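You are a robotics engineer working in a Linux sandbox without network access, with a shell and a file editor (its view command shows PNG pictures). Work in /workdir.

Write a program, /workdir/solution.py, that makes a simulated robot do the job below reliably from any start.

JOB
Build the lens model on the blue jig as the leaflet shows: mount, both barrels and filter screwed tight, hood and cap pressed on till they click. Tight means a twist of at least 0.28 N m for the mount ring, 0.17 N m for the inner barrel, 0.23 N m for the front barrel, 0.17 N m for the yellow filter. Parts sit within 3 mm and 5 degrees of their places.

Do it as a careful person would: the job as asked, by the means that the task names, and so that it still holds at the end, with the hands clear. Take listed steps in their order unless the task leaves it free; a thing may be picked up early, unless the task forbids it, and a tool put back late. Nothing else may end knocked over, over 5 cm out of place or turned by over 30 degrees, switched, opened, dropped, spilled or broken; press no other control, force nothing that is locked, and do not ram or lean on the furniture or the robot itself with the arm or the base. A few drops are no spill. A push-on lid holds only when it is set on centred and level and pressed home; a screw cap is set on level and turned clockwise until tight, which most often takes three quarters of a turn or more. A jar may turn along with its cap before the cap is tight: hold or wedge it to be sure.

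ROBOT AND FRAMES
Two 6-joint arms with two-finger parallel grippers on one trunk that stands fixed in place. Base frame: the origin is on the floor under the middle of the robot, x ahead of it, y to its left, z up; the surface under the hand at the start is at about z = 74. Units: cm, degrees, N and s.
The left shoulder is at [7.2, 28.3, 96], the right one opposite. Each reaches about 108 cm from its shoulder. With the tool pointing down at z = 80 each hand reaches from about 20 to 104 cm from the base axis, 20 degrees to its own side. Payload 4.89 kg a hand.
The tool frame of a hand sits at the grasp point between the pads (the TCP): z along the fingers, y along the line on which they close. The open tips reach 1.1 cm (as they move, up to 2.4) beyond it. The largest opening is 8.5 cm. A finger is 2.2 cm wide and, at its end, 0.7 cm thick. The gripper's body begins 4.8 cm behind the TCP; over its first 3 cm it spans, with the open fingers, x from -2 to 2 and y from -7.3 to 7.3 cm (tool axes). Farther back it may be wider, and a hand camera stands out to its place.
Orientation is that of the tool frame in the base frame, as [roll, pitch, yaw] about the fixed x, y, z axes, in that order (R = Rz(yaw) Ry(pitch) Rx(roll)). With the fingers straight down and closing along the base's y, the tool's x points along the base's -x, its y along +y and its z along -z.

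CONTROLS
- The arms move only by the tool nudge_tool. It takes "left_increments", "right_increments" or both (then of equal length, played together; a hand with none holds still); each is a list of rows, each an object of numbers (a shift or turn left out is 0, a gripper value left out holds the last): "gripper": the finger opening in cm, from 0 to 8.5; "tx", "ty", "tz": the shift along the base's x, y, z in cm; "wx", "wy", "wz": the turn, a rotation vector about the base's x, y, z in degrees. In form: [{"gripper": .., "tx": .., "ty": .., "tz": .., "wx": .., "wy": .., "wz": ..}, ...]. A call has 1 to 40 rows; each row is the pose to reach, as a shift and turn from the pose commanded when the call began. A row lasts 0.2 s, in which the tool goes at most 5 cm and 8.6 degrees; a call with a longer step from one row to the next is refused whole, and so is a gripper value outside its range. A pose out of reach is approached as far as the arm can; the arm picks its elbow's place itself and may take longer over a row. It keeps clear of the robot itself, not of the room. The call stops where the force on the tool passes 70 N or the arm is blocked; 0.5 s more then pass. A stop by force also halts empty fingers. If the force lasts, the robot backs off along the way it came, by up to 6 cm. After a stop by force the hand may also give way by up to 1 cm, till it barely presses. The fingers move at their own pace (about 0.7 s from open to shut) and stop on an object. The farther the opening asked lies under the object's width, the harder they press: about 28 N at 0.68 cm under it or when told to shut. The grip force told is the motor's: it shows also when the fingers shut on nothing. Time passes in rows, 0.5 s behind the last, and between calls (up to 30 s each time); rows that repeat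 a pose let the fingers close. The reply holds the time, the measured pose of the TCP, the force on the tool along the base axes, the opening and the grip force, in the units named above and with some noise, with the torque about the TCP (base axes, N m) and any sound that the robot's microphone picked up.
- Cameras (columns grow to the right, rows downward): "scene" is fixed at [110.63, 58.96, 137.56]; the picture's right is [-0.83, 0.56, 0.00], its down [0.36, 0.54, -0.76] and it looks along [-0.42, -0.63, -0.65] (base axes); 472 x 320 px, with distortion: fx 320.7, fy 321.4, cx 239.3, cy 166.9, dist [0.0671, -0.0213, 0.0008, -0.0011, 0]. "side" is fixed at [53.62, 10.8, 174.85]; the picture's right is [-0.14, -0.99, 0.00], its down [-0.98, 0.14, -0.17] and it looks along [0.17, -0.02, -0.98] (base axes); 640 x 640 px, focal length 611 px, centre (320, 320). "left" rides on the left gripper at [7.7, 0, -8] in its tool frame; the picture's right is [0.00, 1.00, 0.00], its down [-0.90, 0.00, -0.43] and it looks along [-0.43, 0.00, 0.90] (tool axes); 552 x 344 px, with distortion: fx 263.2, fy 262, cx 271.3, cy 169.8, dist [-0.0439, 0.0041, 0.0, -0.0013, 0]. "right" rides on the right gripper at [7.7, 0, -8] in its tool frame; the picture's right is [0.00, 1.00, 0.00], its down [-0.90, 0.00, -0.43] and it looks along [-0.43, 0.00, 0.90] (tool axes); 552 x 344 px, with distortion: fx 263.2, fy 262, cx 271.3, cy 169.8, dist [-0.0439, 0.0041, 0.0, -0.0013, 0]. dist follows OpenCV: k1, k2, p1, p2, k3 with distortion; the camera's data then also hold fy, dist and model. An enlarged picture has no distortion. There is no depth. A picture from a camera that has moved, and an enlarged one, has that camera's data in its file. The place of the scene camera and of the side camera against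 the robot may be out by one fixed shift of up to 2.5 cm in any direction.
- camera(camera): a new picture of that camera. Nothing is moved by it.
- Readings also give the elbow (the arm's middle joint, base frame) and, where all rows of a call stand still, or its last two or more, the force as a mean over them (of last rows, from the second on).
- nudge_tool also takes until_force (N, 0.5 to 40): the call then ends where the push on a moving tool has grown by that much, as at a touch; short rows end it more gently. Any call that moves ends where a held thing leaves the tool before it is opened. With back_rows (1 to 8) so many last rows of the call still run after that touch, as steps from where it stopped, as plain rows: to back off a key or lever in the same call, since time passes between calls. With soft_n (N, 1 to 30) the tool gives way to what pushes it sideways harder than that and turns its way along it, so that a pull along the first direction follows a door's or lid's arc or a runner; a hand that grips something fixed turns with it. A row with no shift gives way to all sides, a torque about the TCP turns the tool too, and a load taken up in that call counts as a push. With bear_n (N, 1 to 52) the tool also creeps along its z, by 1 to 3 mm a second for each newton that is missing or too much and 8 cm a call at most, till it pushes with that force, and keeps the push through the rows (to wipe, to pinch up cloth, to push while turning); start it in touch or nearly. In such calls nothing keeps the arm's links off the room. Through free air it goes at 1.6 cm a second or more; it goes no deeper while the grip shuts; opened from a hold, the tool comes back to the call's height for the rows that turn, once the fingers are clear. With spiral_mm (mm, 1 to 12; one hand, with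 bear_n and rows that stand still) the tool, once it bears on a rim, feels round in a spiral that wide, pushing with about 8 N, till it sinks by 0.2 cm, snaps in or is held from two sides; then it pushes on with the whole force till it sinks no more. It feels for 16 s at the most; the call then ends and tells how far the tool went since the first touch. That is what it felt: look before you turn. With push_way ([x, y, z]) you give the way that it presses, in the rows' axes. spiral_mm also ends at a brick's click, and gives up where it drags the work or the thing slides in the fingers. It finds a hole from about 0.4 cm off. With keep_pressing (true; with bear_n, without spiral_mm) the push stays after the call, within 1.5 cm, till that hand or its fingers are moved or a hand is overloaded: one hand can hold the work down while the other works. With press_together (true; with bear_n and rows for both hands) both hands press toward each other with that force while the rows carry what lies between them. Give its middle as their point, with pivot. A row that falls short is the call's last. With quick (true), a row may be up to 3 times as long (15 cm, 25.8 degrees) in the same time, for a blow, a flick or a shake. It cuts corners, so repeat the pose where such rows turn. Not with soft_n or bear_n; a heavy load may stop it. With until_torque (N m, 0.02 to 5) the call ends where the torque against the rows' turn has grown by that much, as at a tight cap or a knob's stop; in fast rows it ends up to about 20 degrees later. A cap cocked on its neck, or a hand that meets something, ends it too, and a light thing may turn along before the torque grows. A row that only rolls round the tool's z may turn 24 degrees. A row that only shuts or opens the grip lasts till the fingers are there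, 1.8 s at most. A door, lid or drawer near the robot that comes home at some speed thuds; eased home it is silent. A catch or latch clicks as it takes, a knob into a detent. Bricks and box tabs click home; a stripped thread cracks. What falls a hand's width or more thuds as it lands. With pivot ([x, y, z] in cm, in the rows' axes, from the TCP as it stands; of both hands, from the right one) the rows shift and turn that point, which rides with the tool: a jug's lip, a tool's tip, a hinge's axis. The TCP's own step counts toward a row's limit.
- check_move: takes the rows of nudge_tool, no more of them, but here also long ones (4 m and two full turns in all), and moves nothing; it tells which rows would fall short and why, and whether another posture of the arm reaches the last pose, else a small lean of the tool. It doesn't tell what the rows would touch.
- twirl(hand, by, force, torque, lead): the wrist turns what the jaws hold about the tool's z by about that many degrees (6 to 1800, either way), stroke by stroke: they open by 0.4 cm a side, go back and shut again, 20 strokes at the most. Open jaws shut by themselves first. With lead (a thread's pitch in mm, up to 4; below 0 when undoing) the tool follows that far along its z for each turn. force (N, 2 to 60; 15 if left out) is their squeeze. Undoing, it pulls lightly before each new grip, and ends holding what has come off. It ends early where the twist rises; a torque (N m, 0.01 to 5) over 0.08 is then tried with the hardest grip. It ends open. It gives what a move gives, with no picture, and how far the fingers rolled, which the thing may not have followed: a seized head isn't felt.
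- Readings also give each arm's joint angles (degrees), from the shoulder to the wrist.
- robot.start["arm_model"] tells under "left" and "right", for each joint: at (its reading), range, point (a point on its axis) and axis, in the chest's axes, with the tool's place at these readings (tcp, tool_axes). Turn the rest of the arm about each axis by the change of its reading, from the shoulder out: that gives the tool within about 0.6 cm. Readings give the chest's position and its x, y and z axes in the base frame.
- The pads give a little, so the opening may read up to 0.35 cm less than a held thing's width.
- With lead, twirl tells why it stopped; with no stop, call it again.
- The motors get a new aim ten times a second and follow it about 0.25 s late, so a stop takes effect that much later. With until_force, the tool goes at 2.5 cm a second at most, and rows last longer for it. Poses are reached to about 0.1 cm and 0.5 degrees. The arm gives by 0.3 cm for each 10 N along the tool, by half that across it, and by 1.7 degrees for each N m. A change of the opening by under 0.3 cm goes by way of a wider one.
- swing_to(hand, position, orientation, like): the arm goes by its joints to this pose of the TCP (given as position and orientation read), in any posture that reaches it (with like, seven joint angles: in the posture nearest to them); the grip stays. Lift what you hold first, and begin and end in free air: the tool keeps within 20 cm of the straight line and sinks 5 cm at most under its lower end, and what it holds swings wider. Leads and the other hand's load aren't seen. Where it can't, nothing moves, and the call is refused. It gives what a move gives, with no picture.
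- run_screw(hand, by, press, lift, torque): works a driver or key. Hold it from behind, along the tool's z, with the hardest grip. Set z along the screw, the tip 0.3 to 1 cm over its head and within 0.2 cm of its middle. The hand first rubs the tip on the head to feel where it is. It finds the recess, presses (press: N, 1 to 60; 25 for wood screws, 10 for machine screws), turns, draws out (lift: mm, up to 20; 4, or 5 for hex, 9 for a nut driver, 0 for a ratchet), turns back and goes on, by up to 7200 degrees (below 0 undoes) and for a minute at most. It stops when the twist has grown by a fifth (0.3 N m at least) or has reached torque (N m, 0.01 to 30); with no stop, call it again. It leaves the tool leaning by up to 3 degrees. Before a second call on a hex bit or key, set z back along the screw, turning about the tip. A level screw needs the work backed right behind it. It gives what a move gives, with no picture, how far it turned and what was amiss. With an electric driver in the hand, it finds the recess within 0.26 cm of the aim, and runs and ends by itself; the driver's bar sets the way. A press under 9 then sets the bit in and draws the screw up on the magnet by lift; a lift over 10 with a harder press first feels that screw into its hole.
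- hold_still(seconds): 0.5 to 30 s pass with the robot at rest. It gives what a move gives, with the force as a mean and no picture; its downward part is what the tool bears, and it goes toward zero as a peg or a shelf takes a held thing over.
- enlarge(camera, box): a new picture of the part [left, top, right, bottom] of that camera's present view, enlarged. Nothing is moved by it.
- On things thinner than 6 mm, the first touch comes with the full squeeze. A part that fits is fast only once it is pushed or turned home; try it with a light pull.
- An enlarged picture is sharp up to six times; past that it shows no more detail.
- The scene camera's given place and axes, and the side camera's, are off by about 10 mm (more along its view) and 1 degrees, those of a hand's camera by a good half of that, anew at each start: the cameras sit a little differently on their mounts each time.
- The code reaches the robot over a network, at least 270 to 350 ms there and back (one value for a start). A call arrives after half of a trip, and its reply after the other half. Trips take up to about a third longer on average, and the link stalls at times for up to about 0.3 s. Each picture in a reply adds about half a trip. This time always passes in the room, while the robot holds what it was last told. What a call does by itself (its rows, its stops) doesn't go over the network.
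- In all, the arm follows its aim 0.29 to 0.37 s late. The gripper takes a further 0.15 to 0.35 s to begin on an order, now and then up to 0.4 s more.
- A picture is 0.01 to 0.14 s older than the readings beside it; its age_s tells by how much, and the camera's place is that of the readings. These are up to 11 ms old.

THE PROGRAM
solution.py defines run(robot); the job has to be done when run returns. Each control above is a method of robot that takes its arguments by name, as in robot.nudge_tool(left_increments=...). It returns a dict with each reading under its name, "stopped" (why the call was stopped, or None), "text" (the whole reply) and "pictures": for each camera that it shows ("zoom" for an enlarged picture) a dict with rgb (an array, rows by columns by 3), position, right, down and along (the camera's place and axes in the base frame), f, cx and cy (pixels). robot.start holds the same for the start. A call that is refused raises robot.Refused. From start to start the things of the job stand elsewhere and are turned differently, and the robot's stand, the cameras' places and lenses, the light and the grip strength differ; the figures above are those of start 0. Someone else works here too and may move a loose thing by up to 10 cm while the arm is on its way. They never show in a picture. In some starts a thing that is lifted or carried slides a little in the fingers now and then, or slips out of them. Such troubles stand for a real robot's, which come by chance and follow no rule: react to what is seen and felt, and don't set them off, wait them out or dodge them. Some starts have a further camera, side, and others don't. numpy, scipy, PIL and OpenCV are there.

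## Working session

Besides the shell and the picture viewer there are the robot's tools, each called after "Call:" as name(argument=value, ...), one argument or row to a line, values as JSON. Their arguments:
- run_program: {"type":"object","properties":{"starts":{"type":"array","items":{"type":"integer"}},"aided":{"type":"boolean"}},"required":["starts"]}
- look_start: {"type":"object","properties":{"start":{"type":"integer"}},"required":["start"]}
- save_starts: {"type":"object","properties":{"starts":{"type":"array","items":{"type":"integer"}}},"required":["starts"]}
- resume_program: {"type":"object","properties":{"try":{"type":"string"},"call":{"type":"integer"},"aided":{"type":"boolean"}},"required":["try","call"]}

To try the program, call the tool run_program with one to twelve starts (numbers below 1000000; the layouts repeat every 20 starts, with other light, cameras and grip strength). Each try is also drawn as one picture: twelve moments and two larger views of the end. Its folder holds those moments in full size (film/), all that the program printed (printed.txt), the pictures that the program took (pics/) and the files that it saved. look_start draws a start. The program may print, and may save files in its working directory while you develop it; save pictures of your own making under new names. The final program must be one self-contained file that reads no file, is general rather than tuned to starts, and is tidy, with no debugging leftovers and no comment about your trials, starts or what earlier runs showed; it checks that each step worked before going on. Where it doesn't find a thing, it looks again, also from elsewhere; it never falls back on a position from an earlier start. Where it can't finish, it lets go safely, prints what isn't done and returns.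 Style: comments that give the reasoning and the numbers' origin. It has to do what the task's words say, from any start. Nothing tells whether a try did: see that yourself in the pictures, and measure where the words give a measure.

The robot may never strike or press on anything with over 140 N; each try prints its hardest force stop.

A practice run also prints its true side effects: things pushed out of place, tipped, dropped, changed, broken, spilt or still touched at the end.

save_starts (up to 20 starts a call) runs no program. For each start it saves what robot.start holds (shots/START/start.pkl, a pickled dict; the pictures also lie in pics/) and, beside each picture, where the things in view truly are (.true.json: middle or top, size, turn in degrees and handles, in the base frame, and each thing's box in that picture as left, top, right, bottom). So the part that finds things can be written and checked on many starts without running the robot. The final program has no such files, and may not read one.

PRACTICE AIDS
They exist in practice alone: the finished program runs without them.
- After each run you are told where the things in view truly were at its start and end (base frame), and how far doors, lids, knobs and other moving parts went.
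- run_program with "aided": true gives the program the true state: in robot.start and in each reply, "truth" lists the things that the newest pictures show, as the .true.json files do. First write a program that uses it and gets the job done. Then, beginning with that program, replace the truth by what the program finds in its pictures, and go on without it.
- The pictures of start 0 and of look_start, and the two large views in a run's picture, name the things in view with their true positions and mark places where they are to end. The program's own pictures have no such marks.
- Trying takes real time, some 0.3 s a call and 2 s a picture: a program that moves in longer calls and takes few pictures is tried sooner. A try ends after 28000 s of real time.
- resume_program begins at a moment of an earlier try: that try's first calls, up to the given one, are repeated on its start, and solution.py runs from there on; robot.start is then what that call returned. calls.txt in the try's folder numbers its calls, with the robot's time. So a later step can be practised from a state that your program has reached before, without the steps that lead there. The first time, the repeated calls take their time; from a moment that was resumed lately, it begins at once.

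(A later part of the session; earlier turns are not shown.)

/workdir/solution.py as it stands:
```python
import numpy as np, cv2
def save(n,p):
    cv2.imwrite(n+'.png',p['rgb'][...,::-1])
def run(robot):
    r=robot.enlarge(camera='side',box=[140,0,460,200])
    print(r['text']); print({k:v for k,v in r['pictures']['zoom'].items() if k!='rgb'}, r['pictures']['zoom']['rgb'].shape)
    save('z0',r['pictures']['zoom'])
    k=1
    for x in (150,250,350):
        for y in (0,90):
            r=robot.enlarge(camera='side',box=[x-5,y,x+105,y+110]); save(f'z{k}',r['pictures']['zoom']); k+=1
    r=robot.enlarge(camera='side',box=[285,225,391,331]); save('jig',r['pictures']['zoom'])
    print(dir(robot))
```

View /workdir/work/leaf.png

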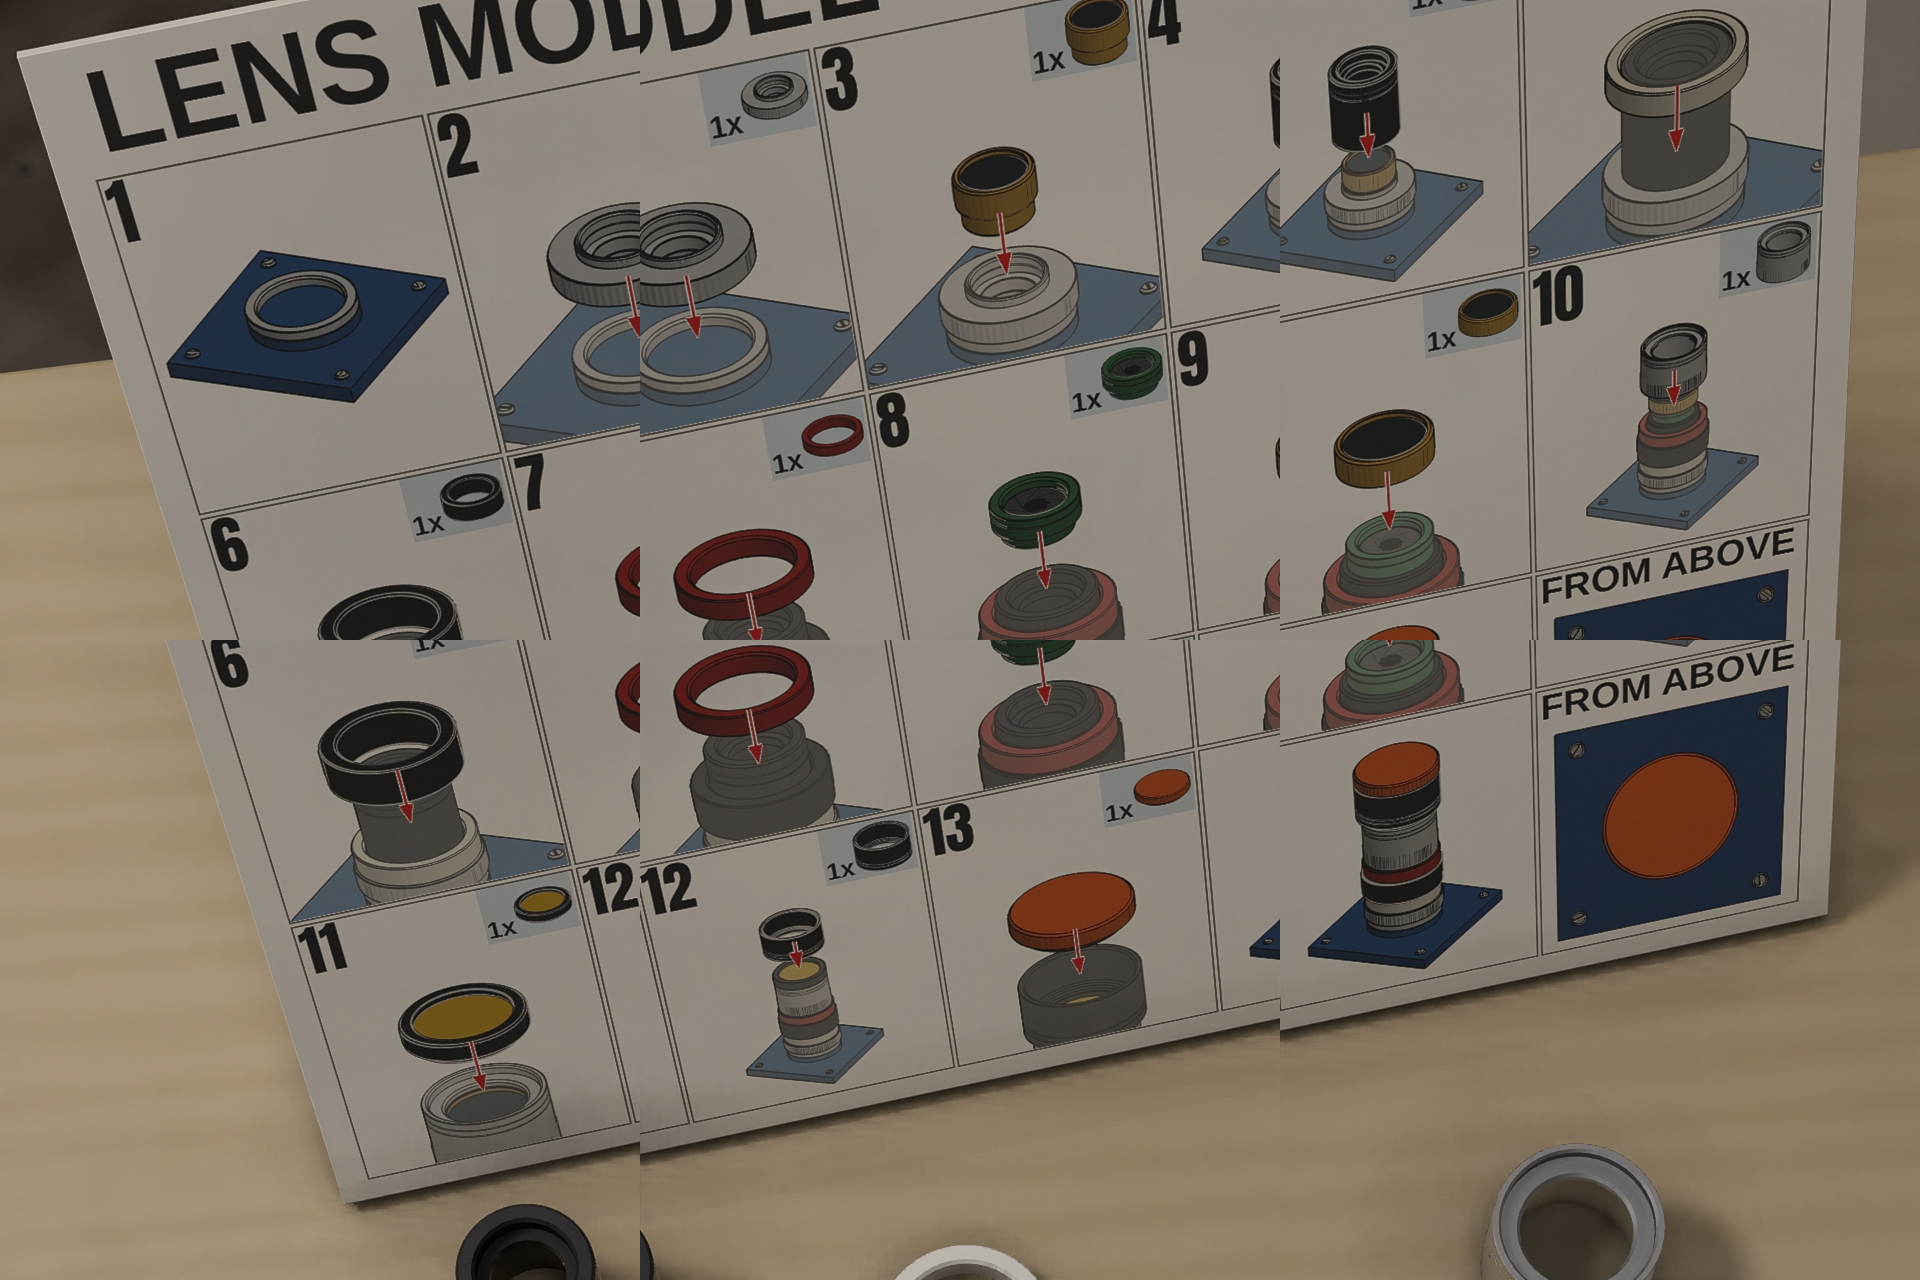

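View /workdir/runs/002_start0/jig.png

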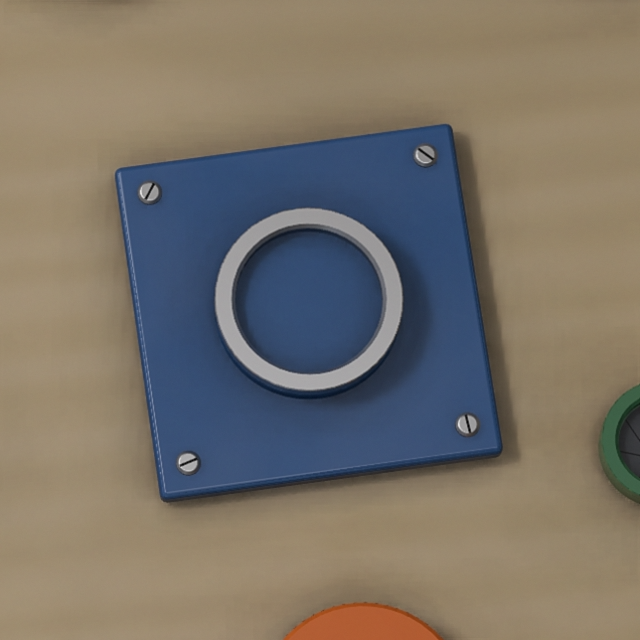

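View /workdir/runs/002_start0/film.png

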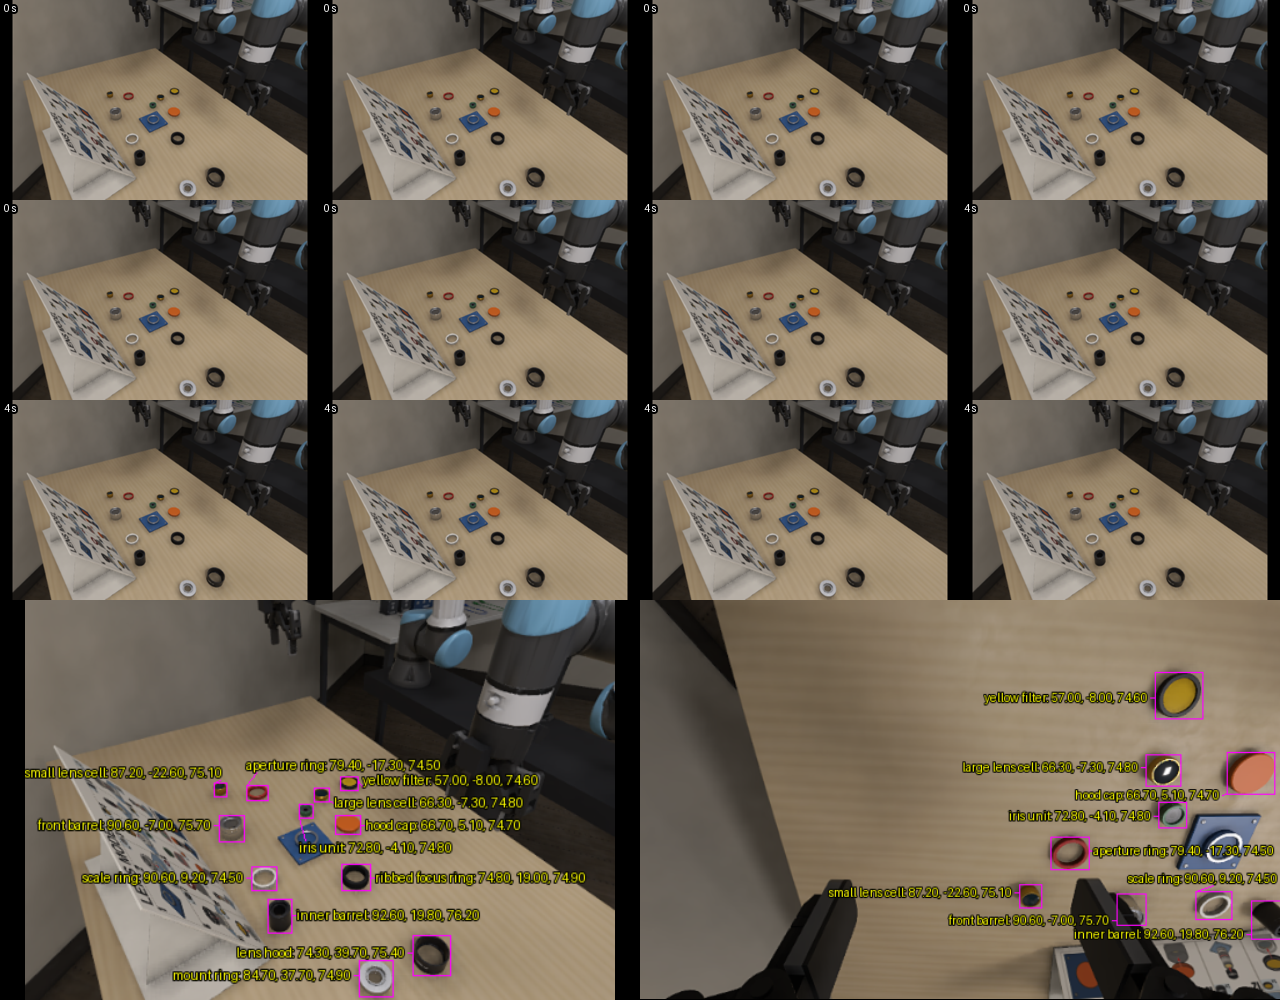

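```bash
cd /workdir; cat > work/base.py <<'E'
import numpy as np, cv2, time, pickle
from scipy.spatial.transform import Rotation as Rot
def save(n,p):
    cv2.imwrite(n+'.png',p['rgb'][...,::-1])
    pickle.dump(p,open(n+'.pkl','wb'))
def Rdown(yaw=0,tilt=0):
    return Rot.from_euler('z',yaw,degrees=True)*Rot.from_euler('xyz',[180,0,180],degrees=True)*Rot.from_euler('y',tilt,degrees=True)
def project(p,X):
    d=np.asarray(X,float)-p['position']
    x,y,z=d@p['right'],d@p['down'],d@p['along']
    return np.stack([p['cx']+p['f']*x/z,p['cy']+p.get('fy',p['f'])*y/z],-1)
class Arm:
    def __init__(s,robot,h):
        s.robot=robot; s.h=h; s.r=robot.start
        s.p=np.array(s.r[h+'_position']); s.R=Rot.from_euler('xyz',s.r[h+'_orientation'],degrees=True)
    def rows(s,p,R=None,g=None,v=4.5,w=8.0,hold=0):
        R=s.R if R is None else R
        d=np.asarray(p,float)-s.p; rv=(R*s.R.inv()).as_rotvec(degrees=True)
        n=int(max(1,np.ceil(np.linalg.norm(d)/v),np.ceil(np.linalg.norm(rv)/w)))
        rows=[]
        for k in list(range(1,n+1))+[n]*hold:
            a=d*k/n; b=rv*k/n
            row=dict(tx=a[0],ty=a[1],tz=a[2],wx=b[0],wy=b[1],wz=b[2])
            if g is not None: row['gripper']=g
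            rows.append({k:float(v) for k,v in row.items()})
        return rows,R
    def go(s,p,R=None,g=None,v=4.5,w=8.0,hold=0,**kw):
        rows,R=s.rows(p,R,g,v,w,hold)
        s.r=s.robot.nudge_tool(**{s.h+'_increments':rows},**kw)
        s.p=np.array(p,float); s.R=R
        return s.r
E
cat work/base.py > solution.py; cat >> solution.py <<'E'
def run(robot):
    T={t['name']:t for t in robot.start['truth']}
    print(robot.start['truth'][:2])
    L=Arm(robot,'left'); Rr=Arm(robot,'right')
    t0=time.time()
    r=L.go([60,45,100])
    print(r['text'], list(r['pictures']), time.time()-t0)
    r=robot.check_move(left_increments=[dict(tx=70,tz=-25)])
    print(r)
    for A,names in ((L,['mount ring','lens hood','ribbed focus ring','inner barrel','scale ring','hood cap']),(Rr,['yellow filter','large lens cell','iris unit','aperture ring','small lens cell','front barrel'])):
        for n in names:
            c=np.array(T[n]['centre'])
            t0=time.time()
            r=A.go([c[0]-2,c[1],83],Rdown(0))
            print(n,A.p,r[A.h+'_position'],r[A.h+'_orientation'],r['time_s'],time.time()-t0)
            p=r['pictures'][A.h] if A.h in r['pictures'] else robot.camera(camera=A.h)['pictures'][A.h]
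            u,v=project(p,c)
            z=robot.enlarge(camera=A.h,box=[int(u-60),int(v-60),int(u+60),int(v+60)])
            save(n.replace(' ','_'),z['pictures']['zoom'])
        A.go([55,45 if A is L else -35,100])
    print(z['text'])
E
```

```text
(no output)
```

Call:
run_program(
  starts=[0],
  aided=true,
)

```text
start 0: the program ran to its end; ended at 45 s after 40 calls; force stops 0; side effects: none; picture: runs/003_start0/film.png
truly, at the start (base frame, cm): small lens cell middle [87.2, -22.6, 75.1], turned -130.0 degrees; scale ring middle [90.6, 9.2, 74.5], turned 117.0 degrees; ribbed focus ring middle [74.8, 19.0, 74.9], turned -31.0 degrees; aperture ring middle [79.4, -17.3, 74.5], turned 56.0 degrees; iris unit middle [72.8, -4.1, 74.8], turned 110.0 degrees; large lens cell middle [66.3, -7.3, 74.8], turned 44.0 degrees; mount ring middle [84.7, 37.7, 74.9], turned 101.0 degrees; inner barrel middle [92.6, 19.8, 76.2], turned -64.0 degrees; front barrel middle [90.6, -7.0, 75.7], turned 125.0 degrees; yellow filter middle [57.0, -8.0, 74.6], turned -86.0 degrees; lens hood middle [74.3, 39.7, 75.4], turned 100.0 degrees; hood cap middle [66.7, 5.1, 74.7], turned -96.0 degrees
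truly, at the end (base frame, cm): small lens cell middle [87.2, -22.6, 75.1], turned -130.0 degrees; scale ring middle [90.6, 9.2, 74.5], turned 117.0 degrees; ribbed focus ring middle [74.8, 19.0, 74.9], turned -31.0 degrees; aperture ring middle [79.4, -17.3, 74.5], turned 56.0 degrees; iris unit middle [72.8, -4.1, 74.8], turned 110.0 degrees; large lens cell middle [66.3, -7.3, 74.8], turned 44.0 degrees; mount ring middle [84.7, 37.7, 74.9], turned 101.0 degrees; inner barrel middle [92.6, 19.8, 76.2], turned -64.0 degrees; front barrel middle [90.6, -7.0, 75.7], turned 125.0 degrees; yellow filter middle [57.0, -8.0, 74.6], turned -86.0 degrees; lens hood middle [79.0, 47.5, 75.4], turned 101.0 degrees; hood cap middle [66.7, 5.1, 74.7], turned -96.0 degrees
5.5, 5.5, 1.8], 'yaw': -31.0, 'tilt': 0, 'foot_top_z': [74.0, 75.8]}, {'name': 'aperture ring', 'centre': [79.4, -17.3, 74.5], 'size': [5.3, 5.3, 1.0], 'yaw': 56.0, 'tilt': 0, 'foot_top_z': [74.0, 75.0]}, {'name': 'iris unit', 'centre': [72.8, -4.1, 74.8], 'size': [3.4, 3.4, 1.6], 'yaw': 110.0, 'tilt': 0, 'foot_top_z': [74.0, 75.6]}, {'name': 'large lens cell', 'centre': [66.3, -7.3, 74.8], 'size': [3.8, 3.8, 1.6], 'yaw': 44.0, 'tilt': 0, 'foot_top_z': [74.0, 75.6]}, {'name': 'mount ring', 'centre': [84.7, 37.7, 74.9], 'size': [5.4, 5.4, 1.9], 'yaw': 101.0, 'tilt': 0, 'foot_top_z': [74.0, 75.9]}, {'name': 'inner barrel', 'centre': [92.6, 19.8, 76.2], 'size': [4.0, 4.0, 4.4], 'yaw': -64.0, 'tilt': 0, 'foot_top_z': [74.0, 78.4]}, {'name': 'front barrel', 'centre': [90.6, -7.0, 75.7], 'size': [5.0, 5.0, 3.5], 'yaw': 125.0, 'tilt': 0, 'foot_top_z': [74.0, 77.5]}, {'name': 'yellow filter', 'centre': [57.0, -8.0, 74.6], 'size': [5.0, 5.0, 1.2], 'yaw': -86.0, 'tilt': 0, 'foot_top_z': [74.0, 75.2]}, {'name': 'lens hood',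 'centre': [74.3, 39.7, 75.4], 'size': [5.7, 5.7, 2.8], 'yaw': 100.0, 'tilt': 0, 'foot_top_z': [74.0, 76.8]}, {'name': 'hood cap', 'centre': [66.7, 5.1, 74.7], 'size': [5.7, 5.7, 1.3], 'yaw': -96.0, 'tilt': 0, 'foot_top_z': [74.0, 75.3]}], 'pictures': {}}
mount ring [82.7 37.7 83. ] [82.86, 37.74, 83.35] [-180.0, 0.0, -180.0] 5.1 1.4848732948303223
lens hood [72.3 39.7 83. ] [72.41, 39.7, 82.98] [-180.0, 0.0, -180.0] 8.5 1.6775102615356445
ribbed focus ring [72.8 19.  83. ] [73.04, 18.93, 83.16] [179.8, 0.0, -180.0] 11.7 1.1658849716186523
inner barrel [90.6 19.8 83. ] [90.51, 19.89, 83.11] [-180.0, -0.2, -180.0] 14.4 1.0326929092407227
scale ring [88.6  9.2 83. ] [88.54, 9.12, 82.97] [179.9, 0.0, 180.0] 17.0 0.8734662532806396
hood cap [64.7  5.1 83. ] [64.53, 5.1, 83.16] [-180.0, 0.2, -180.0] 20.3 1.0632188320159912
yellow filter [55. -8. 83.] [54.9, -7.86, 82.84] [-179.8, 0.0, -180.0] 26.9 1.7068698406219482
large lens cell [64.3 -7.3 83. ] [64.42, -7.42, 82.85] [-180.0, -0.2, 180.0] 29.5 0.8229966163635254
iris unit [70.8 -4.1 83. ] [70.72, -3.95, 82.57] [-179.9, -0.2, 180.0] 31.9 0.8550126552581787
aperture ring [ 77.4 -17.3  83. ] [77.42, -17.24, 82.99] [179.9, -0.1, 180.0] 34.6 1.0668120384216309
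small lens cell [ 85.2 -22.6  83. ] [85.15, -22.72, 82.95] [-180.0, -0.1, 180.0] 37.2 0.9718801975250244
front barrel [88.6 -7.  83. ] [88.62, -6.94, 82.99] [-179.9, 0.0, -180.0] 40.0 1.1239960193634033
2.85 times; it has an f, cx and cy of its own
```

```bash
cd /workdir/runs/003_start0; cut -c1-1500 printed.txt | head -24; ls pics | head -20; cat > /workdir/work/mont.py <<'E'
import cv2,numpy as np,sys,os
def mont(files,out,cols=4,size=None,label=True):
    a=[]
    for f in files:
        im=cv2.imread(f) if isinstance(f,str) else f
        if size: 
            s=size/max(im.shape[:2]); im=cv2.resize(im,None,fx=s,fy=s,interpolation=cv2.INTER_AREA if s<1 else cv2.INTER_CUBIC)
        im=im.copy()
        if label and isinstance(f,str): cv2.putText(im,os.path.basename(f)[:-4],(3,14),0,0.5,(0,255,255),1)
        a.append(im)
    H=max(i.shape[0] for i in a); W=max(i.shape[1] for i in a)
    rows=(len(a)+cols-1)//cols
    m=np.zeros((rows*H,cols*W,3),np.uint8)
    for k,i in enumerate(a):
        m[k//cols*H:k//cols*H+i.shape[0],k%cols*W:k%cols*W+i.shape[1]]=i
    cv2.imwrite(out,m)
if __name__=='__main__':
    mont(sys.argv[4:],sys.argv[1],int(sys.argv[2]),int(sys.argv[3]))
E
python3 /workdir/work/mont.py /workdir/work/m.png 3 0 *_*.png
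```

```text
[{'name': 'small lens cell', 'centre': [87.2, -22.6, 75.1], 'size': [3.2, 3.2, 2.1], 'yaw': -130.0, 'tilt': 0, 'foot_top_z': [74.0, 76.1]}, {'name': 'scale ring', 'centre': [90.6, 9.2, 74.5], 'size': [5.2, 5.2, 1.0], 'yaw': 117.0, 'tilt': 0, 'foot_top_z': [74.0, 75.0]}]
time_s: 1.5
left_position: [60.01, 44.99, 99.97]
left_orientation: [-179.8, 0.2, 180.0]
left_force: [-0.6, -0.3, 0.6]
left_torque: [-0.01, -0.04, 0.0]
left_grip_width: 8.53
left_grip_force: 0.0
left_joint angles: [-17.6, 7.8, 0.0, 103.1, 110.9, 89.8, -17.6]
left_elbow: [11.95, 43.09, 138.21]
right_position: [61.14, -33.7, 103.4]
right_orientation: [180.0, 0.0, 180.0]
right_force: [1.1, 0.1, 0.1]
right_torque: [0.01, 0.03, -0.03]
right_grip_width: 8.51
right_grip_force: 0.0
right_joint angles: [-5.4, 8.6, 0.0, 96.9, 105.4, 90.0, -5.4]
right_elbow: [12.43, -41.45, 138.06]
left joints allow a turn about the tool's z of: [150.0, -190.0]
chest position: [0.01, 0.02, 96.02]
chest axes: [[1.0, 0.0001, 0.0], [-0.0001, 1.0, -0.0001], [0.0, 0.0001, 1.0]] [] 0.8779566287994385
{'stopped': None, 'text': 'left hand would fall short: row 1 (row 1: joint 3 at its end (1 is at the shoulder); short by 34.7 cm and 0.0 degrees; no clear posture reaches the last pose from here)', 'left hand would fall short': 'row 1 (row 1: joint 3 at its end (1 is at the shoulder); short by 34.7 cm and 0.0 degrees; no clear posture reaches the last pose from here)', 'truth': [{'name': 'small lens cell', 'centre': [87.2, -22.6, 75.1], 'size': [3.2, 3.2, 2.1], 'yaw': -130.0, 'tilt': 0, 'foot_top_z': [74.0, 76.1]}, {'name': 'scale ring', 'centre': [90.6, 9.2, 74.5], 'size': [5.2, 5.2, 1.0], 'yaw': 117.0, 'tilt': 0, 'foot_top_z': [74.0, 75.0]}, {'name': 'ribbed focus ring', 'centre': [74.8, 19.0, 74.9], 'size': [5.5, 5.5, 1.8], 'yaw':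 -31.0, 'tilt': 0, 'foot_top_z': [74.0, 75.8]}, {'name': 'aperture ring', 'centre': [79.4, -17.3, 74.5], 'size': [5.3, 5.3, 1.0], 'yaw': 56.0, 'tilt': 0, 'foot_top_z': [74.0, 75.0]}, {'name': 'iris unit', 'centre': [72.8, -4.1, 74.8], 'size': [3.4, 3.4, 1.6], 'yaw': 110.0, 'tilt': 0, 'foot_top_z': [74.0, 75.6]}, {'name': 'large lens cell', 'centre': [66.3, -7.3, 74.8], 'size': [3.8, 3.8, 1.6], 'yaw': 44.0, 'tilt': 0, 'foot_top_z': [74.0, 75.6]}, {'name': 'mount ring', 'centre': [84.7, 37.7, 74.9], 'size': [5.4, 5.4, 1.9], 'yaw': 101.0, 'tilt': 0, 'foot_top_z': [74.0, 75.9]}, {'name': 'inner barrel', 'centre': [92.6, 19.8, 76.2], 'size': [4.0, 4.0, 4.4], 'yaw': -64.0, 'tilt': 0, 'foot_top_z': [74.0, 78.4]}, {'name': 'front barrel', 'centre': [90.6,
mount ring [82.7 37.7 83. ] [82.86, 37.74, 83.35] [-180.0, 0.0, -180.0] 5.1 1.4848732948303223
lens hood [72.3 39.7 83. ] [72.41, 39.7, 82.98] [-180.0, 0.0, -180.0] 8.5 1.6775102615356445
000_left.json
000_left.png
000_right.json
000_right.png
000_scene.json
000_scene.png
000_side.json
000_side.png
005_left.json
005_left.png
006_zoom.json
006_zoom.png
008_left.json
008_left.png
009_zoom.json
009_zoom.png
012_left.json
012_left.png
013_zoom.json
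013_zoom.png
```

View /workdir/work/m.png

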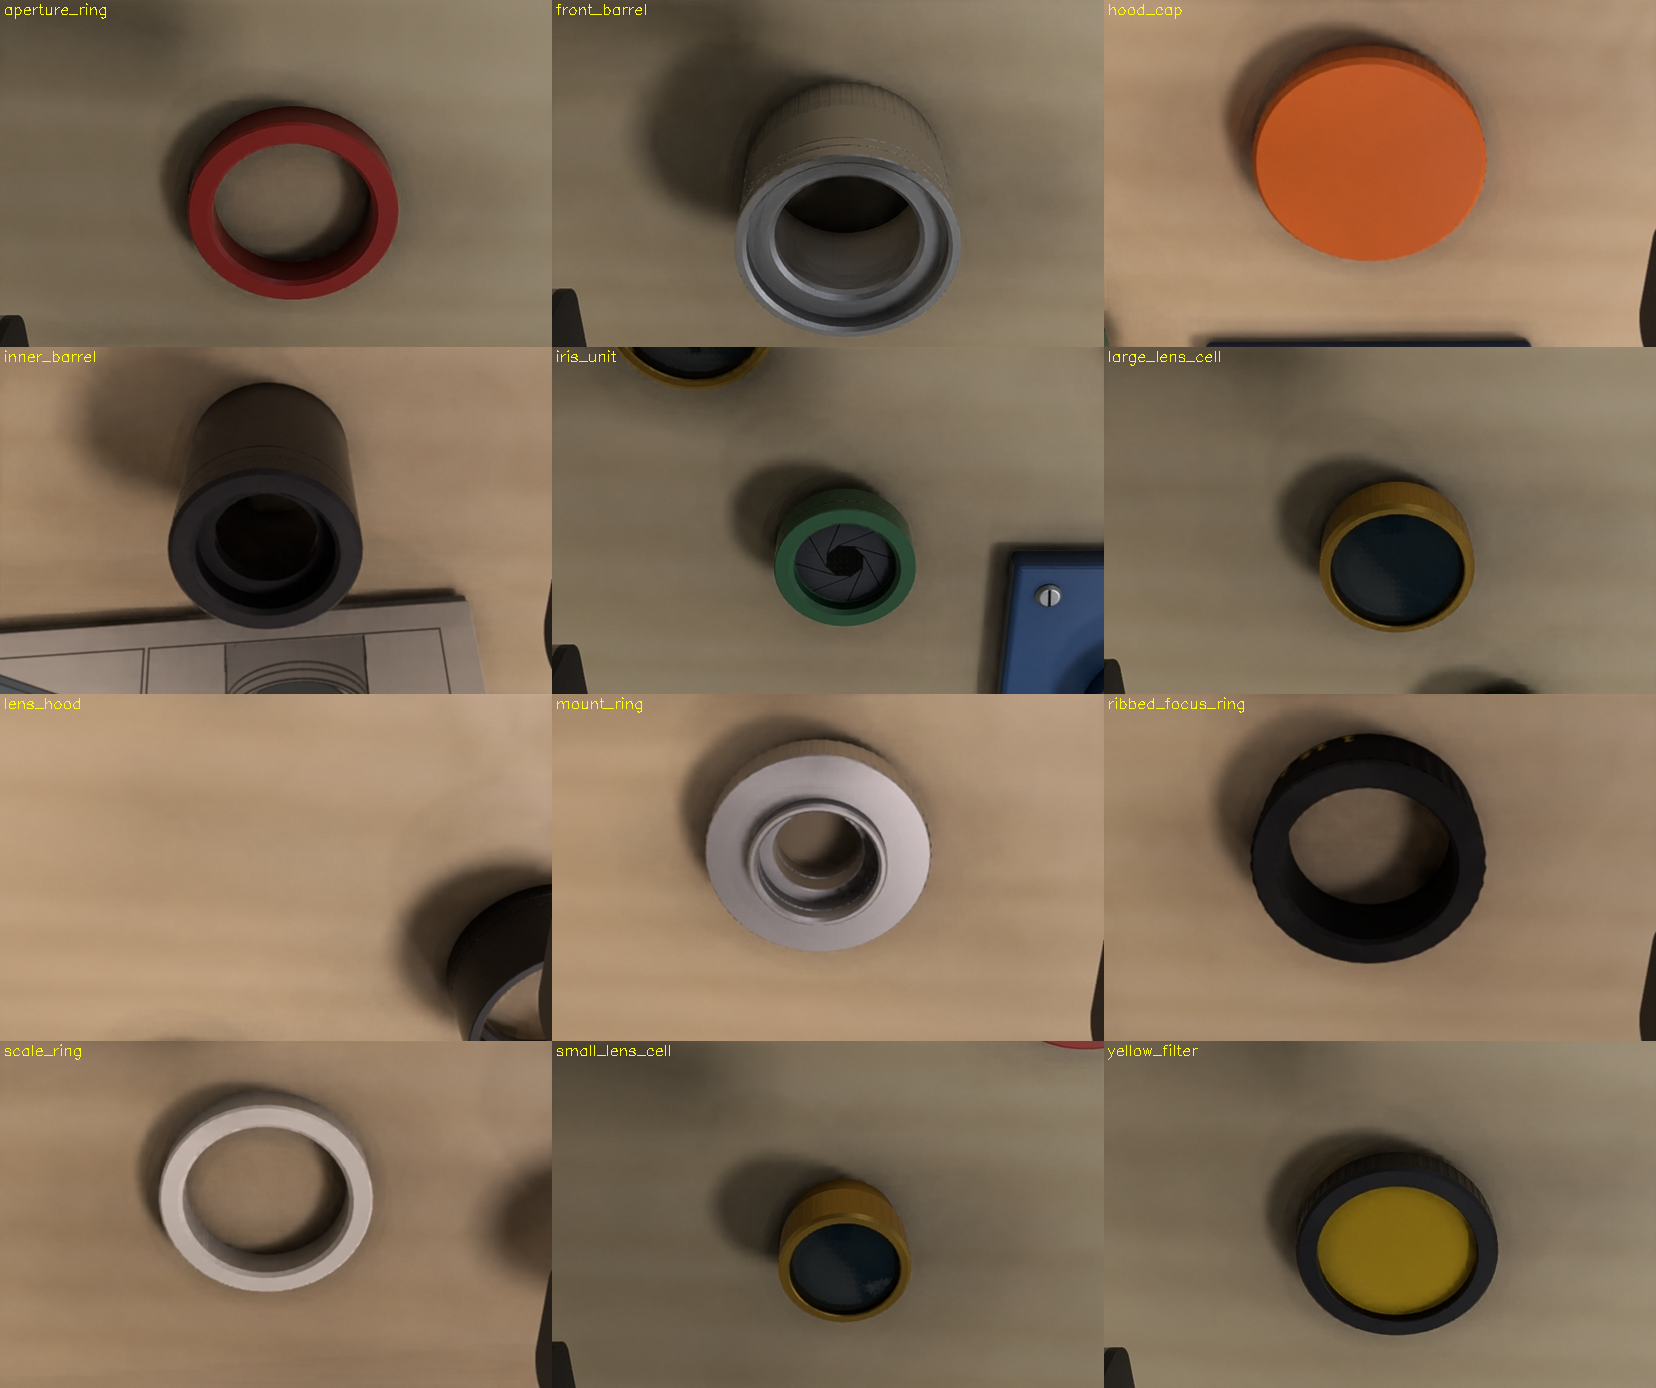

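```bash
cd /workdir; cat work/base.py > solution.py; cat >> solution.py <<'E'
def tip(w): return 1.1+np.sqrt(5.75**2-(w/2-0.55)**2)-4.4
def run(robot):
    L=Arm(robot,'left'); Rr=Arm(robot,'right')
    def truth():
        r=robot.camera(camera='scene')
        return {t['name']:t for t in r['truth']}
    T={t['name']:t for t in robot.start['truth']}
    # finger reach against the table
    for w in (8.5,7,5.5,4,2.5):
        Rr.go([55,-30,77.5],g=w,hold=5)
        r=Rr.go([55,-30,74.5],v=0.1,until_force=3)
        r2=robot.hold_still(seconds=0.6)
        print('w',w,r['stopped'],r['right_position'],r['right_force'],r2['right_position'],r2['right_force'],r2['right_grip_width'],74+tip(w))
        if w==7: print(r['text'])
        Rr.p=np.array(r2['right_position'])
        r=Rr.go([55,-30,78],hold=2); print(r['right_position'],r['right_orientation'])
        Rr.p=np.array(r['right_position'])
    Rr.go([55,-35,100],g=8.5)
    for A,names in ((L,['mount ring','ribbed focus ring','inner barrel','scale ring','hood cap','lens hood']),(Rr,['yellow filter','large lens cell','iris unit','aperture ring','small lens cell','front barrel'])):
        for n in names:
            h=A.h
            c=np.array(T[n]['centre'])
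            A.go([c[0],c[1],90],Rdown(0))
            T.update(truth())
            c=np.array(T[n]['centre']); D=T[n]['size'][0]; H=T[n]['size'][2]
            z=74+max(0.3,H-1.2)+tip(D)
            A.go([c[0],c[1],84],g=D+1.2,hold=2)
            A.go([c[0],c[1],z],v=2,hold=1)
            r=A.go(A.p,g=0,hold=2)
            print(n,D,r[h+'_grip_width'],r[h+'_grip_force'],r[h+'_force'],r[h+'_position'],A.p)
            A.go([c[0],c[1],92])
            P=[66,10 if A is L else 0,122]
            for k,tilt in enumerate((90,135)):
                R=Rot.from_euler('y',-tilt+10,degrees=True)*Rdown(0)
                r=A.go(P,R,hold=2)
                print('  ',r['stopped'],r[h+'_position'],r[h+'_orientation'],r[h+'_grip_width'])
                p=robot.start['pictures']['side']
                u,v=project(p,np.array(r[h+'_position'])+R.apply([0,0,2]))
                zz=robot.enlarge(camera='side',box=[int(u-53),int(v-53),int(u+53),int(v+53)])
                save(n.replace(' ','_')+str(k),zz['pictures']['zoom'])
            A.go([c[0],c[1],92],Rdown(0))
            A.go([c[0],c[1],z+2]); A.go([c[0],c[1],z+0.05],v=0.5,hold=1)
            A.go(A.p,g=D+1.2,hold=2)
            A.go([c[0],c[1],90])
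        A.go([55,45 if A is L else -35,100])
E
```

```text
(no output)
```

Call:
run_program(
  starts=[0],
  aided=true,
)

```text
start 0: the program ran to its end; ended at 411 s after 203 calls; force stops 0; side effects: none; picture: runs/004_start0/film.png
truly, at the start (base frame, cm): small lens cell middle [87.2, -22.6, 75.1], turned -130.0 degrees; scale ring middle [90.6, 9.2, 74.5], turned 117.0 degrees; ribbed focus ring middle [74.8, 19.0, 74.9], turned -31.0 degrees; aperture ring middle [79.4, -17.3, 74.5], turned 56.0 degrees; iris unit middle [72.8, -4.1, 74.8], turned 110.0 degrees; large lens cell middle [66.3, -7.3, 74.8], turned 44.0 degrees; mount ring middle [84.7, 37.7, 74.9], turned 101.0 degrees; inner barrel middle [92.6, 19.8, 76.2], turned -64.0 degrees; front barrel middle [90.6, -7.0, 75.7], turned 125.0 degrees; yellow filter middle [57.0, -8.0, 74.6], turned -86.0 degrees; lens hood middle [74.3, 39.7, 75.4], turned 100.0 degrees; hood cap middle [66.7, 5.1, 74.7], turned -96.0 degrees
truly, at the end (base frame, cm): small lens cell middle [86.9, -22.7, 75.1], turned -129.0 degrees; scale ring middle [90.5, 9.2, 74.5], turned 117.0 degrees; ribbed focus ring middle [74.8, 18.9, 74.9], turned -32.0 degrees; aperture ring middle [79.2, -17.3, 74.5], turned 56.0 degrees; iris unit middle [72.9, -4.2, 74.8], turned 110.0 degrees; large lens cell middle [66.3, -7.3, 74.8], turned 45.0 degrees; mount ring middle [84.6, 37.7, 74.9], turned 101.0 degrees; inner barrel middle [92.8, 19.9, 76.2], turned -64.0 degrees; front barrel middle [89.9, -6.0, 75.7], turned 127.0 degrees; yellow filter middle [57.2, -8.0, 74.6], turned -85.0 degrees; lens hood middle [74.5, 39.6, 75.4], turned 101.0 degrees; hood cap middle [66.9, 5.1,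 74.7], turned -96.0 degrees
84.7        37.7        76.73291665]
   None [65.64, 9.79, 122.13] [-179.4, 80.0, -179.7] 5.28
   None [65.98, 10.01, 121.92] [0.2, 55.1, 0.0] 5.28
ribbed focus ring 5.5 5.43 27.4 [-0.6, 0.4, 0.8] [74.86, 18.92, 76.81] [74.8        19.         76.61248529]
   None [66.16, 10.13, 122.01] [-179.2, 79.9, -179.4] 5.43
   None [65.96, 9.97, 121.98] [-0.2, 54.9, 0.0] 5.43
inner barrel 4.0 4.02 28.0 [-0.9, 0.6, 2.2] [92.58, 19.62, 79.5] [92.6       19.8       79.4641711]
   None [66.0, 10.04, 122.24] [-179.7, 80.0, -179.8] 4.02
   None [66.02, 9.96, 121.94] [0.1, 55.1, -0.1] 4.02
scale ring 5.2 5.19 27.5 [-0.1, -0.2, 0.2] [90.52, 9.21, 76.57] [90.6         9.2        76.37215041]
   None [65.89, 10.28, 121.97] [179.8, 80.3, 179.6] 5.19
   None [66.04, 9.99, 122.06] [0.2, 54.8, 0.4] 5.19
hood cap 5.7 5.65 27.8 [0.1, -0.2, 0.0] [66.2, 5.13, 76.63] [66.7         5.1        76.26996205]
   None [65.68, 10.34, 122.35] [179.3, 81.6, 179.3] 5.65
   None [65.69, 10.04, 122.28] [0.1, 53.6, 0.1] 5.65
lens hood 5.7 5.62 27.1 [0.3, -0.1, 0.5] [73.87, 39.65, 77.87] [74.3        39.7        77.56996205]
   None [65.6, 10.28, 122.34] [-179.7, 81.5, -179.8] 5.62
   None [65.7, 10.08, 122.33] [0.2, 53.7, 0.2] 5.62
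yellow filter 5.0 4.97 27.3 [-0.6, -0.9, 0.2] [56.83, -8.15, 76.31] [57.         -8.         76.40925133]
   None [66.0, -0.09, 122.01] [-179.2, 79.9, -179.3] 4.97
   None [65.96, -0.01, 121.95] [-0.1, 54.9, -0.1] 4.97
large lens cell 3.8 3.75 27.2 [-0.1, -0.4, 0.3] [66.23, -7.33, 76.63] [66.3        -7.3        76.68927544]
   None [66.09, -0.25, 122.0] [179.3, 79.9, 179.3] 3.75
   None [65.96, 0.01, 121.85] [0.1, 55.0, 0.2] 3.75
iris unit 3.4 3.41 28.1 [0.0, -1.0, 1.3] [72.78, -4.12, 76.79] [72.8        -4.1        76.73382641]
   None [66.04, 0.12, 121.75] [179.0, 79.9, 179.0] 3.41
   None [66.0, 0.0, 121.98] [0.2, 55.0, 0.4] 3.41
aperture ring 5.3 5.21 28.1 [0.0, -0.2, 0.6] [79.59, -17.03, 76.33] [ 79.4      -17.3       76.352803]
   None [65.92, -0.04, 121.9] [179.9, 80.1, 179.7] 5.21
   None [66.0, -0.01, 121.93] [0.0, 54.9, 0.2] 5.21
small lens cell 3.2 3.12 27.7 [-0.2, -0.4, -0.3] [87.43, -22.46, 77.23] [ 87.2        -22.6         77.25331761]
   None [66.06, -0.1, 121.93] [179.7, 79.8, 179.8] 3.12
   None [66.0, 0.01, 121.96] [0.1, 55.0, 0.1] 3.12
front barrel 5.0 1.15 27.8 [-0.3, 0.5, 0.0] [90.13, -8.69, 78.12] [90.6        -7.         78.40925133]
   None [65.44, -1.93, 122.09] [-180.0, 80.2, -180.0] 1.15
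   None [65.4, -1.74, 121.84] [-0.2, 54.8, -0.1] 1.15
```

```bash
cd /workdir/runs/004_start0; cut -c1-300 printed.txt | head -40; tail -30 calls.txt; python3 /workdir/work/mont.py /workdir/work/m.png 4 480 *_*0.png;  python3 /workdir/work/mont.py /workdir/work/m1.png 4 480 *_*1.png
```

```text
w 8.5 stopped in row 27 (right hand): the force on the tool changed by as much as was asked; the commanded pose now lies on the row's line, as far along as the tool got [55.04, -29.98, 75.08] [0.4, -0.1, 0.6] [55.04, -29.98, 75.08] [0.0, -0.8, 0.2] 8.51 75.10142022533637
[54.95, -29.94, 77.89] [180.0, 0.0, 180.0]
w 7 stopped in row 22 (right hand): the force on the tool changed by as much as was asked; the commanded pose now lies on the row's line, as far along as the tool got [55.04, -30.01, 75.6] [-0.4, -0.1, 0.0] [55.04, -30.01, 75.61] [0.1, -0.2, 0.6] 7.02 75.63558507170123
time_s: 19.6
left_position: [65.56, 33.81, 100.11]
left_orientation: [180.0, 0.0, 180.0]
left_force: [0.1, 0.3, 0.8]
left_torque: [0.04, 0.01, -0.04]
left_grip_width: 8.53
left_grip_force: 0.0
left_joint angles: [-5.0, 15.7, 0.0, 93.1, 108.7, 90.0, -5.1]
left_elbow: [17.58, 42.51, 136.95]
right_position: [55.04, -30.01, 75.6]
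right_orientation: [180.0, 0.0, 180.0]
right_force: [-0.4, -0.1, 0.0]
right_torque: [0.02, 0.01, 0.02]
right_grip_width: 7.02
right_grip_force: 0.1
right_joint angles: [-1.6, 27.0, 0.0, 123.4, 150.3, 90.0, -1.6]
right_elbow: [25.06, -41.82, 133.5]
right joints allow a turn about the tool's z of: [170.0, -170.0]
chest position: [0.01, 0.01, 96.02]
chest axes: [[1.0, 0.0, 0.0], [0.0, 1.0, 0.0], [0.0, 0.0, 1.0]]
stopped in row 22 (right hand): the force on the tool changed by as much as was asked; the commanded pose now lies on the row's line, as far along as the tool got
[54.94, -30.08, 77.98] [180.0, 0.0, 180.0]
w 5.5 stopped in row 19 (right hand): the force on the tool changed by as much as was asked; the commanded pose now lies on the row's line, as far along as the tool got [55.02, -29.98, 75.98] [0.1, 0.3, 0.0] [55.02, -29.98, 75.98] [0.6, 1.1, 0.2] 5.51 76.01248529409729
[55.05, -30.0, 78.2] [180.0, 0.0, 180.0]
w 4 stopped in row 13 (right hand): the force on the tool changed by as much as was asked; the commanded pose now lies on the row's line, as far along as the tool got [54.93, -30.05, 76.23] [-0.2, 0.4, 0.3] [54.99, -29.95, 76.25] [-0.8, 0.7, 0.6] 4.06 76.26417109729742
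[54.99, -29.95, 77.89] [180.0, 0.0, 180.0]
w 2.5 stopped in row 15 (right hand): the force on the tool changed by as much as was asked; the commanded pose now lies on the row's line, as far along as the tool got [55.0, -30.1, 76.37] [-0.9, -0.3, 0.3] [54.93, -30.05, 76.39] [-1.4, 0.4, -0.2] 2.52 76.40723225390381
[55.06, -30.02, 78.12] [180.0, 0.0, 180.0]
mount ring 5.4 5.28 28.0 [0.9, 0.6, -1.1] [84.83, 37.74, 76.78] [84.7        37.7        76.73291665]
   None [65.64, 9.79, 122.13] [-179.4, 80.0, -179.7] 5.28
   None [65.98, 10.01, 121.92] [0.2, 55.1, 0.0] 5.28
ribbed focus ring 5.5 5.43 27.4 [-0.6, 0.4, 0.8] [74.86, 18.92, 76.81] [74.8        19.         76.61248529]
   None [66.16, 10.13, 122.01] [-179.2, 79.9, -179.4] 5.43
   None [65.96, 9.97, 121.98] [-0.2, 54.9, 0.0] 5.43
inner barrel 4.0 4.02 28.0 [-0.9, 0.6, 2.2] [92.58, 19.62, 79.5] [92.6       19.8       79.4641711]
   None [66.0, 10.04, 122.24] [-179.7, 80.0, -179.8] 4.02
   None [66.02, 9.96, 121.94] [0.1, 55.1, -0.1] 4.02
174 351.1 s camera
175 353.7 s nudge_tool
176 355.7 s nudge_tool
177 357.9 s nudge_tool
178 359.6 s nudge_tool
179 363.2 s nudge_tool
180 363.6 s enlarge
181 366.4 s nudge_tool
182 366.7 s enlarge
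183 371.1 s nudge_tool
184 372.6 s nudge_tool
185 374.6 s nudge_tool
186 376.4 s nudge_tool
187 378.0 s nudge_tool
188 380.0 s nudge_tool
189 380.4 s camera
190 382.3 s nudge_tool
191 384.1 s nudge_tool
192 386.7 s nudge_tool
193 388.6 s nudge_tool
194 392.4 s nudge_tool
195 392.7 s enlarge
196 395.5 s nudge_tool
197 395.8 s enlarge
198 400.3 s nudge_tool
199 401.9 s nudge_tool
200 403.8 s nudge_tool
201 406.0 s nudge_tool
202 407.6 s nudge_tool
203 410.8 s nudge_tool
```

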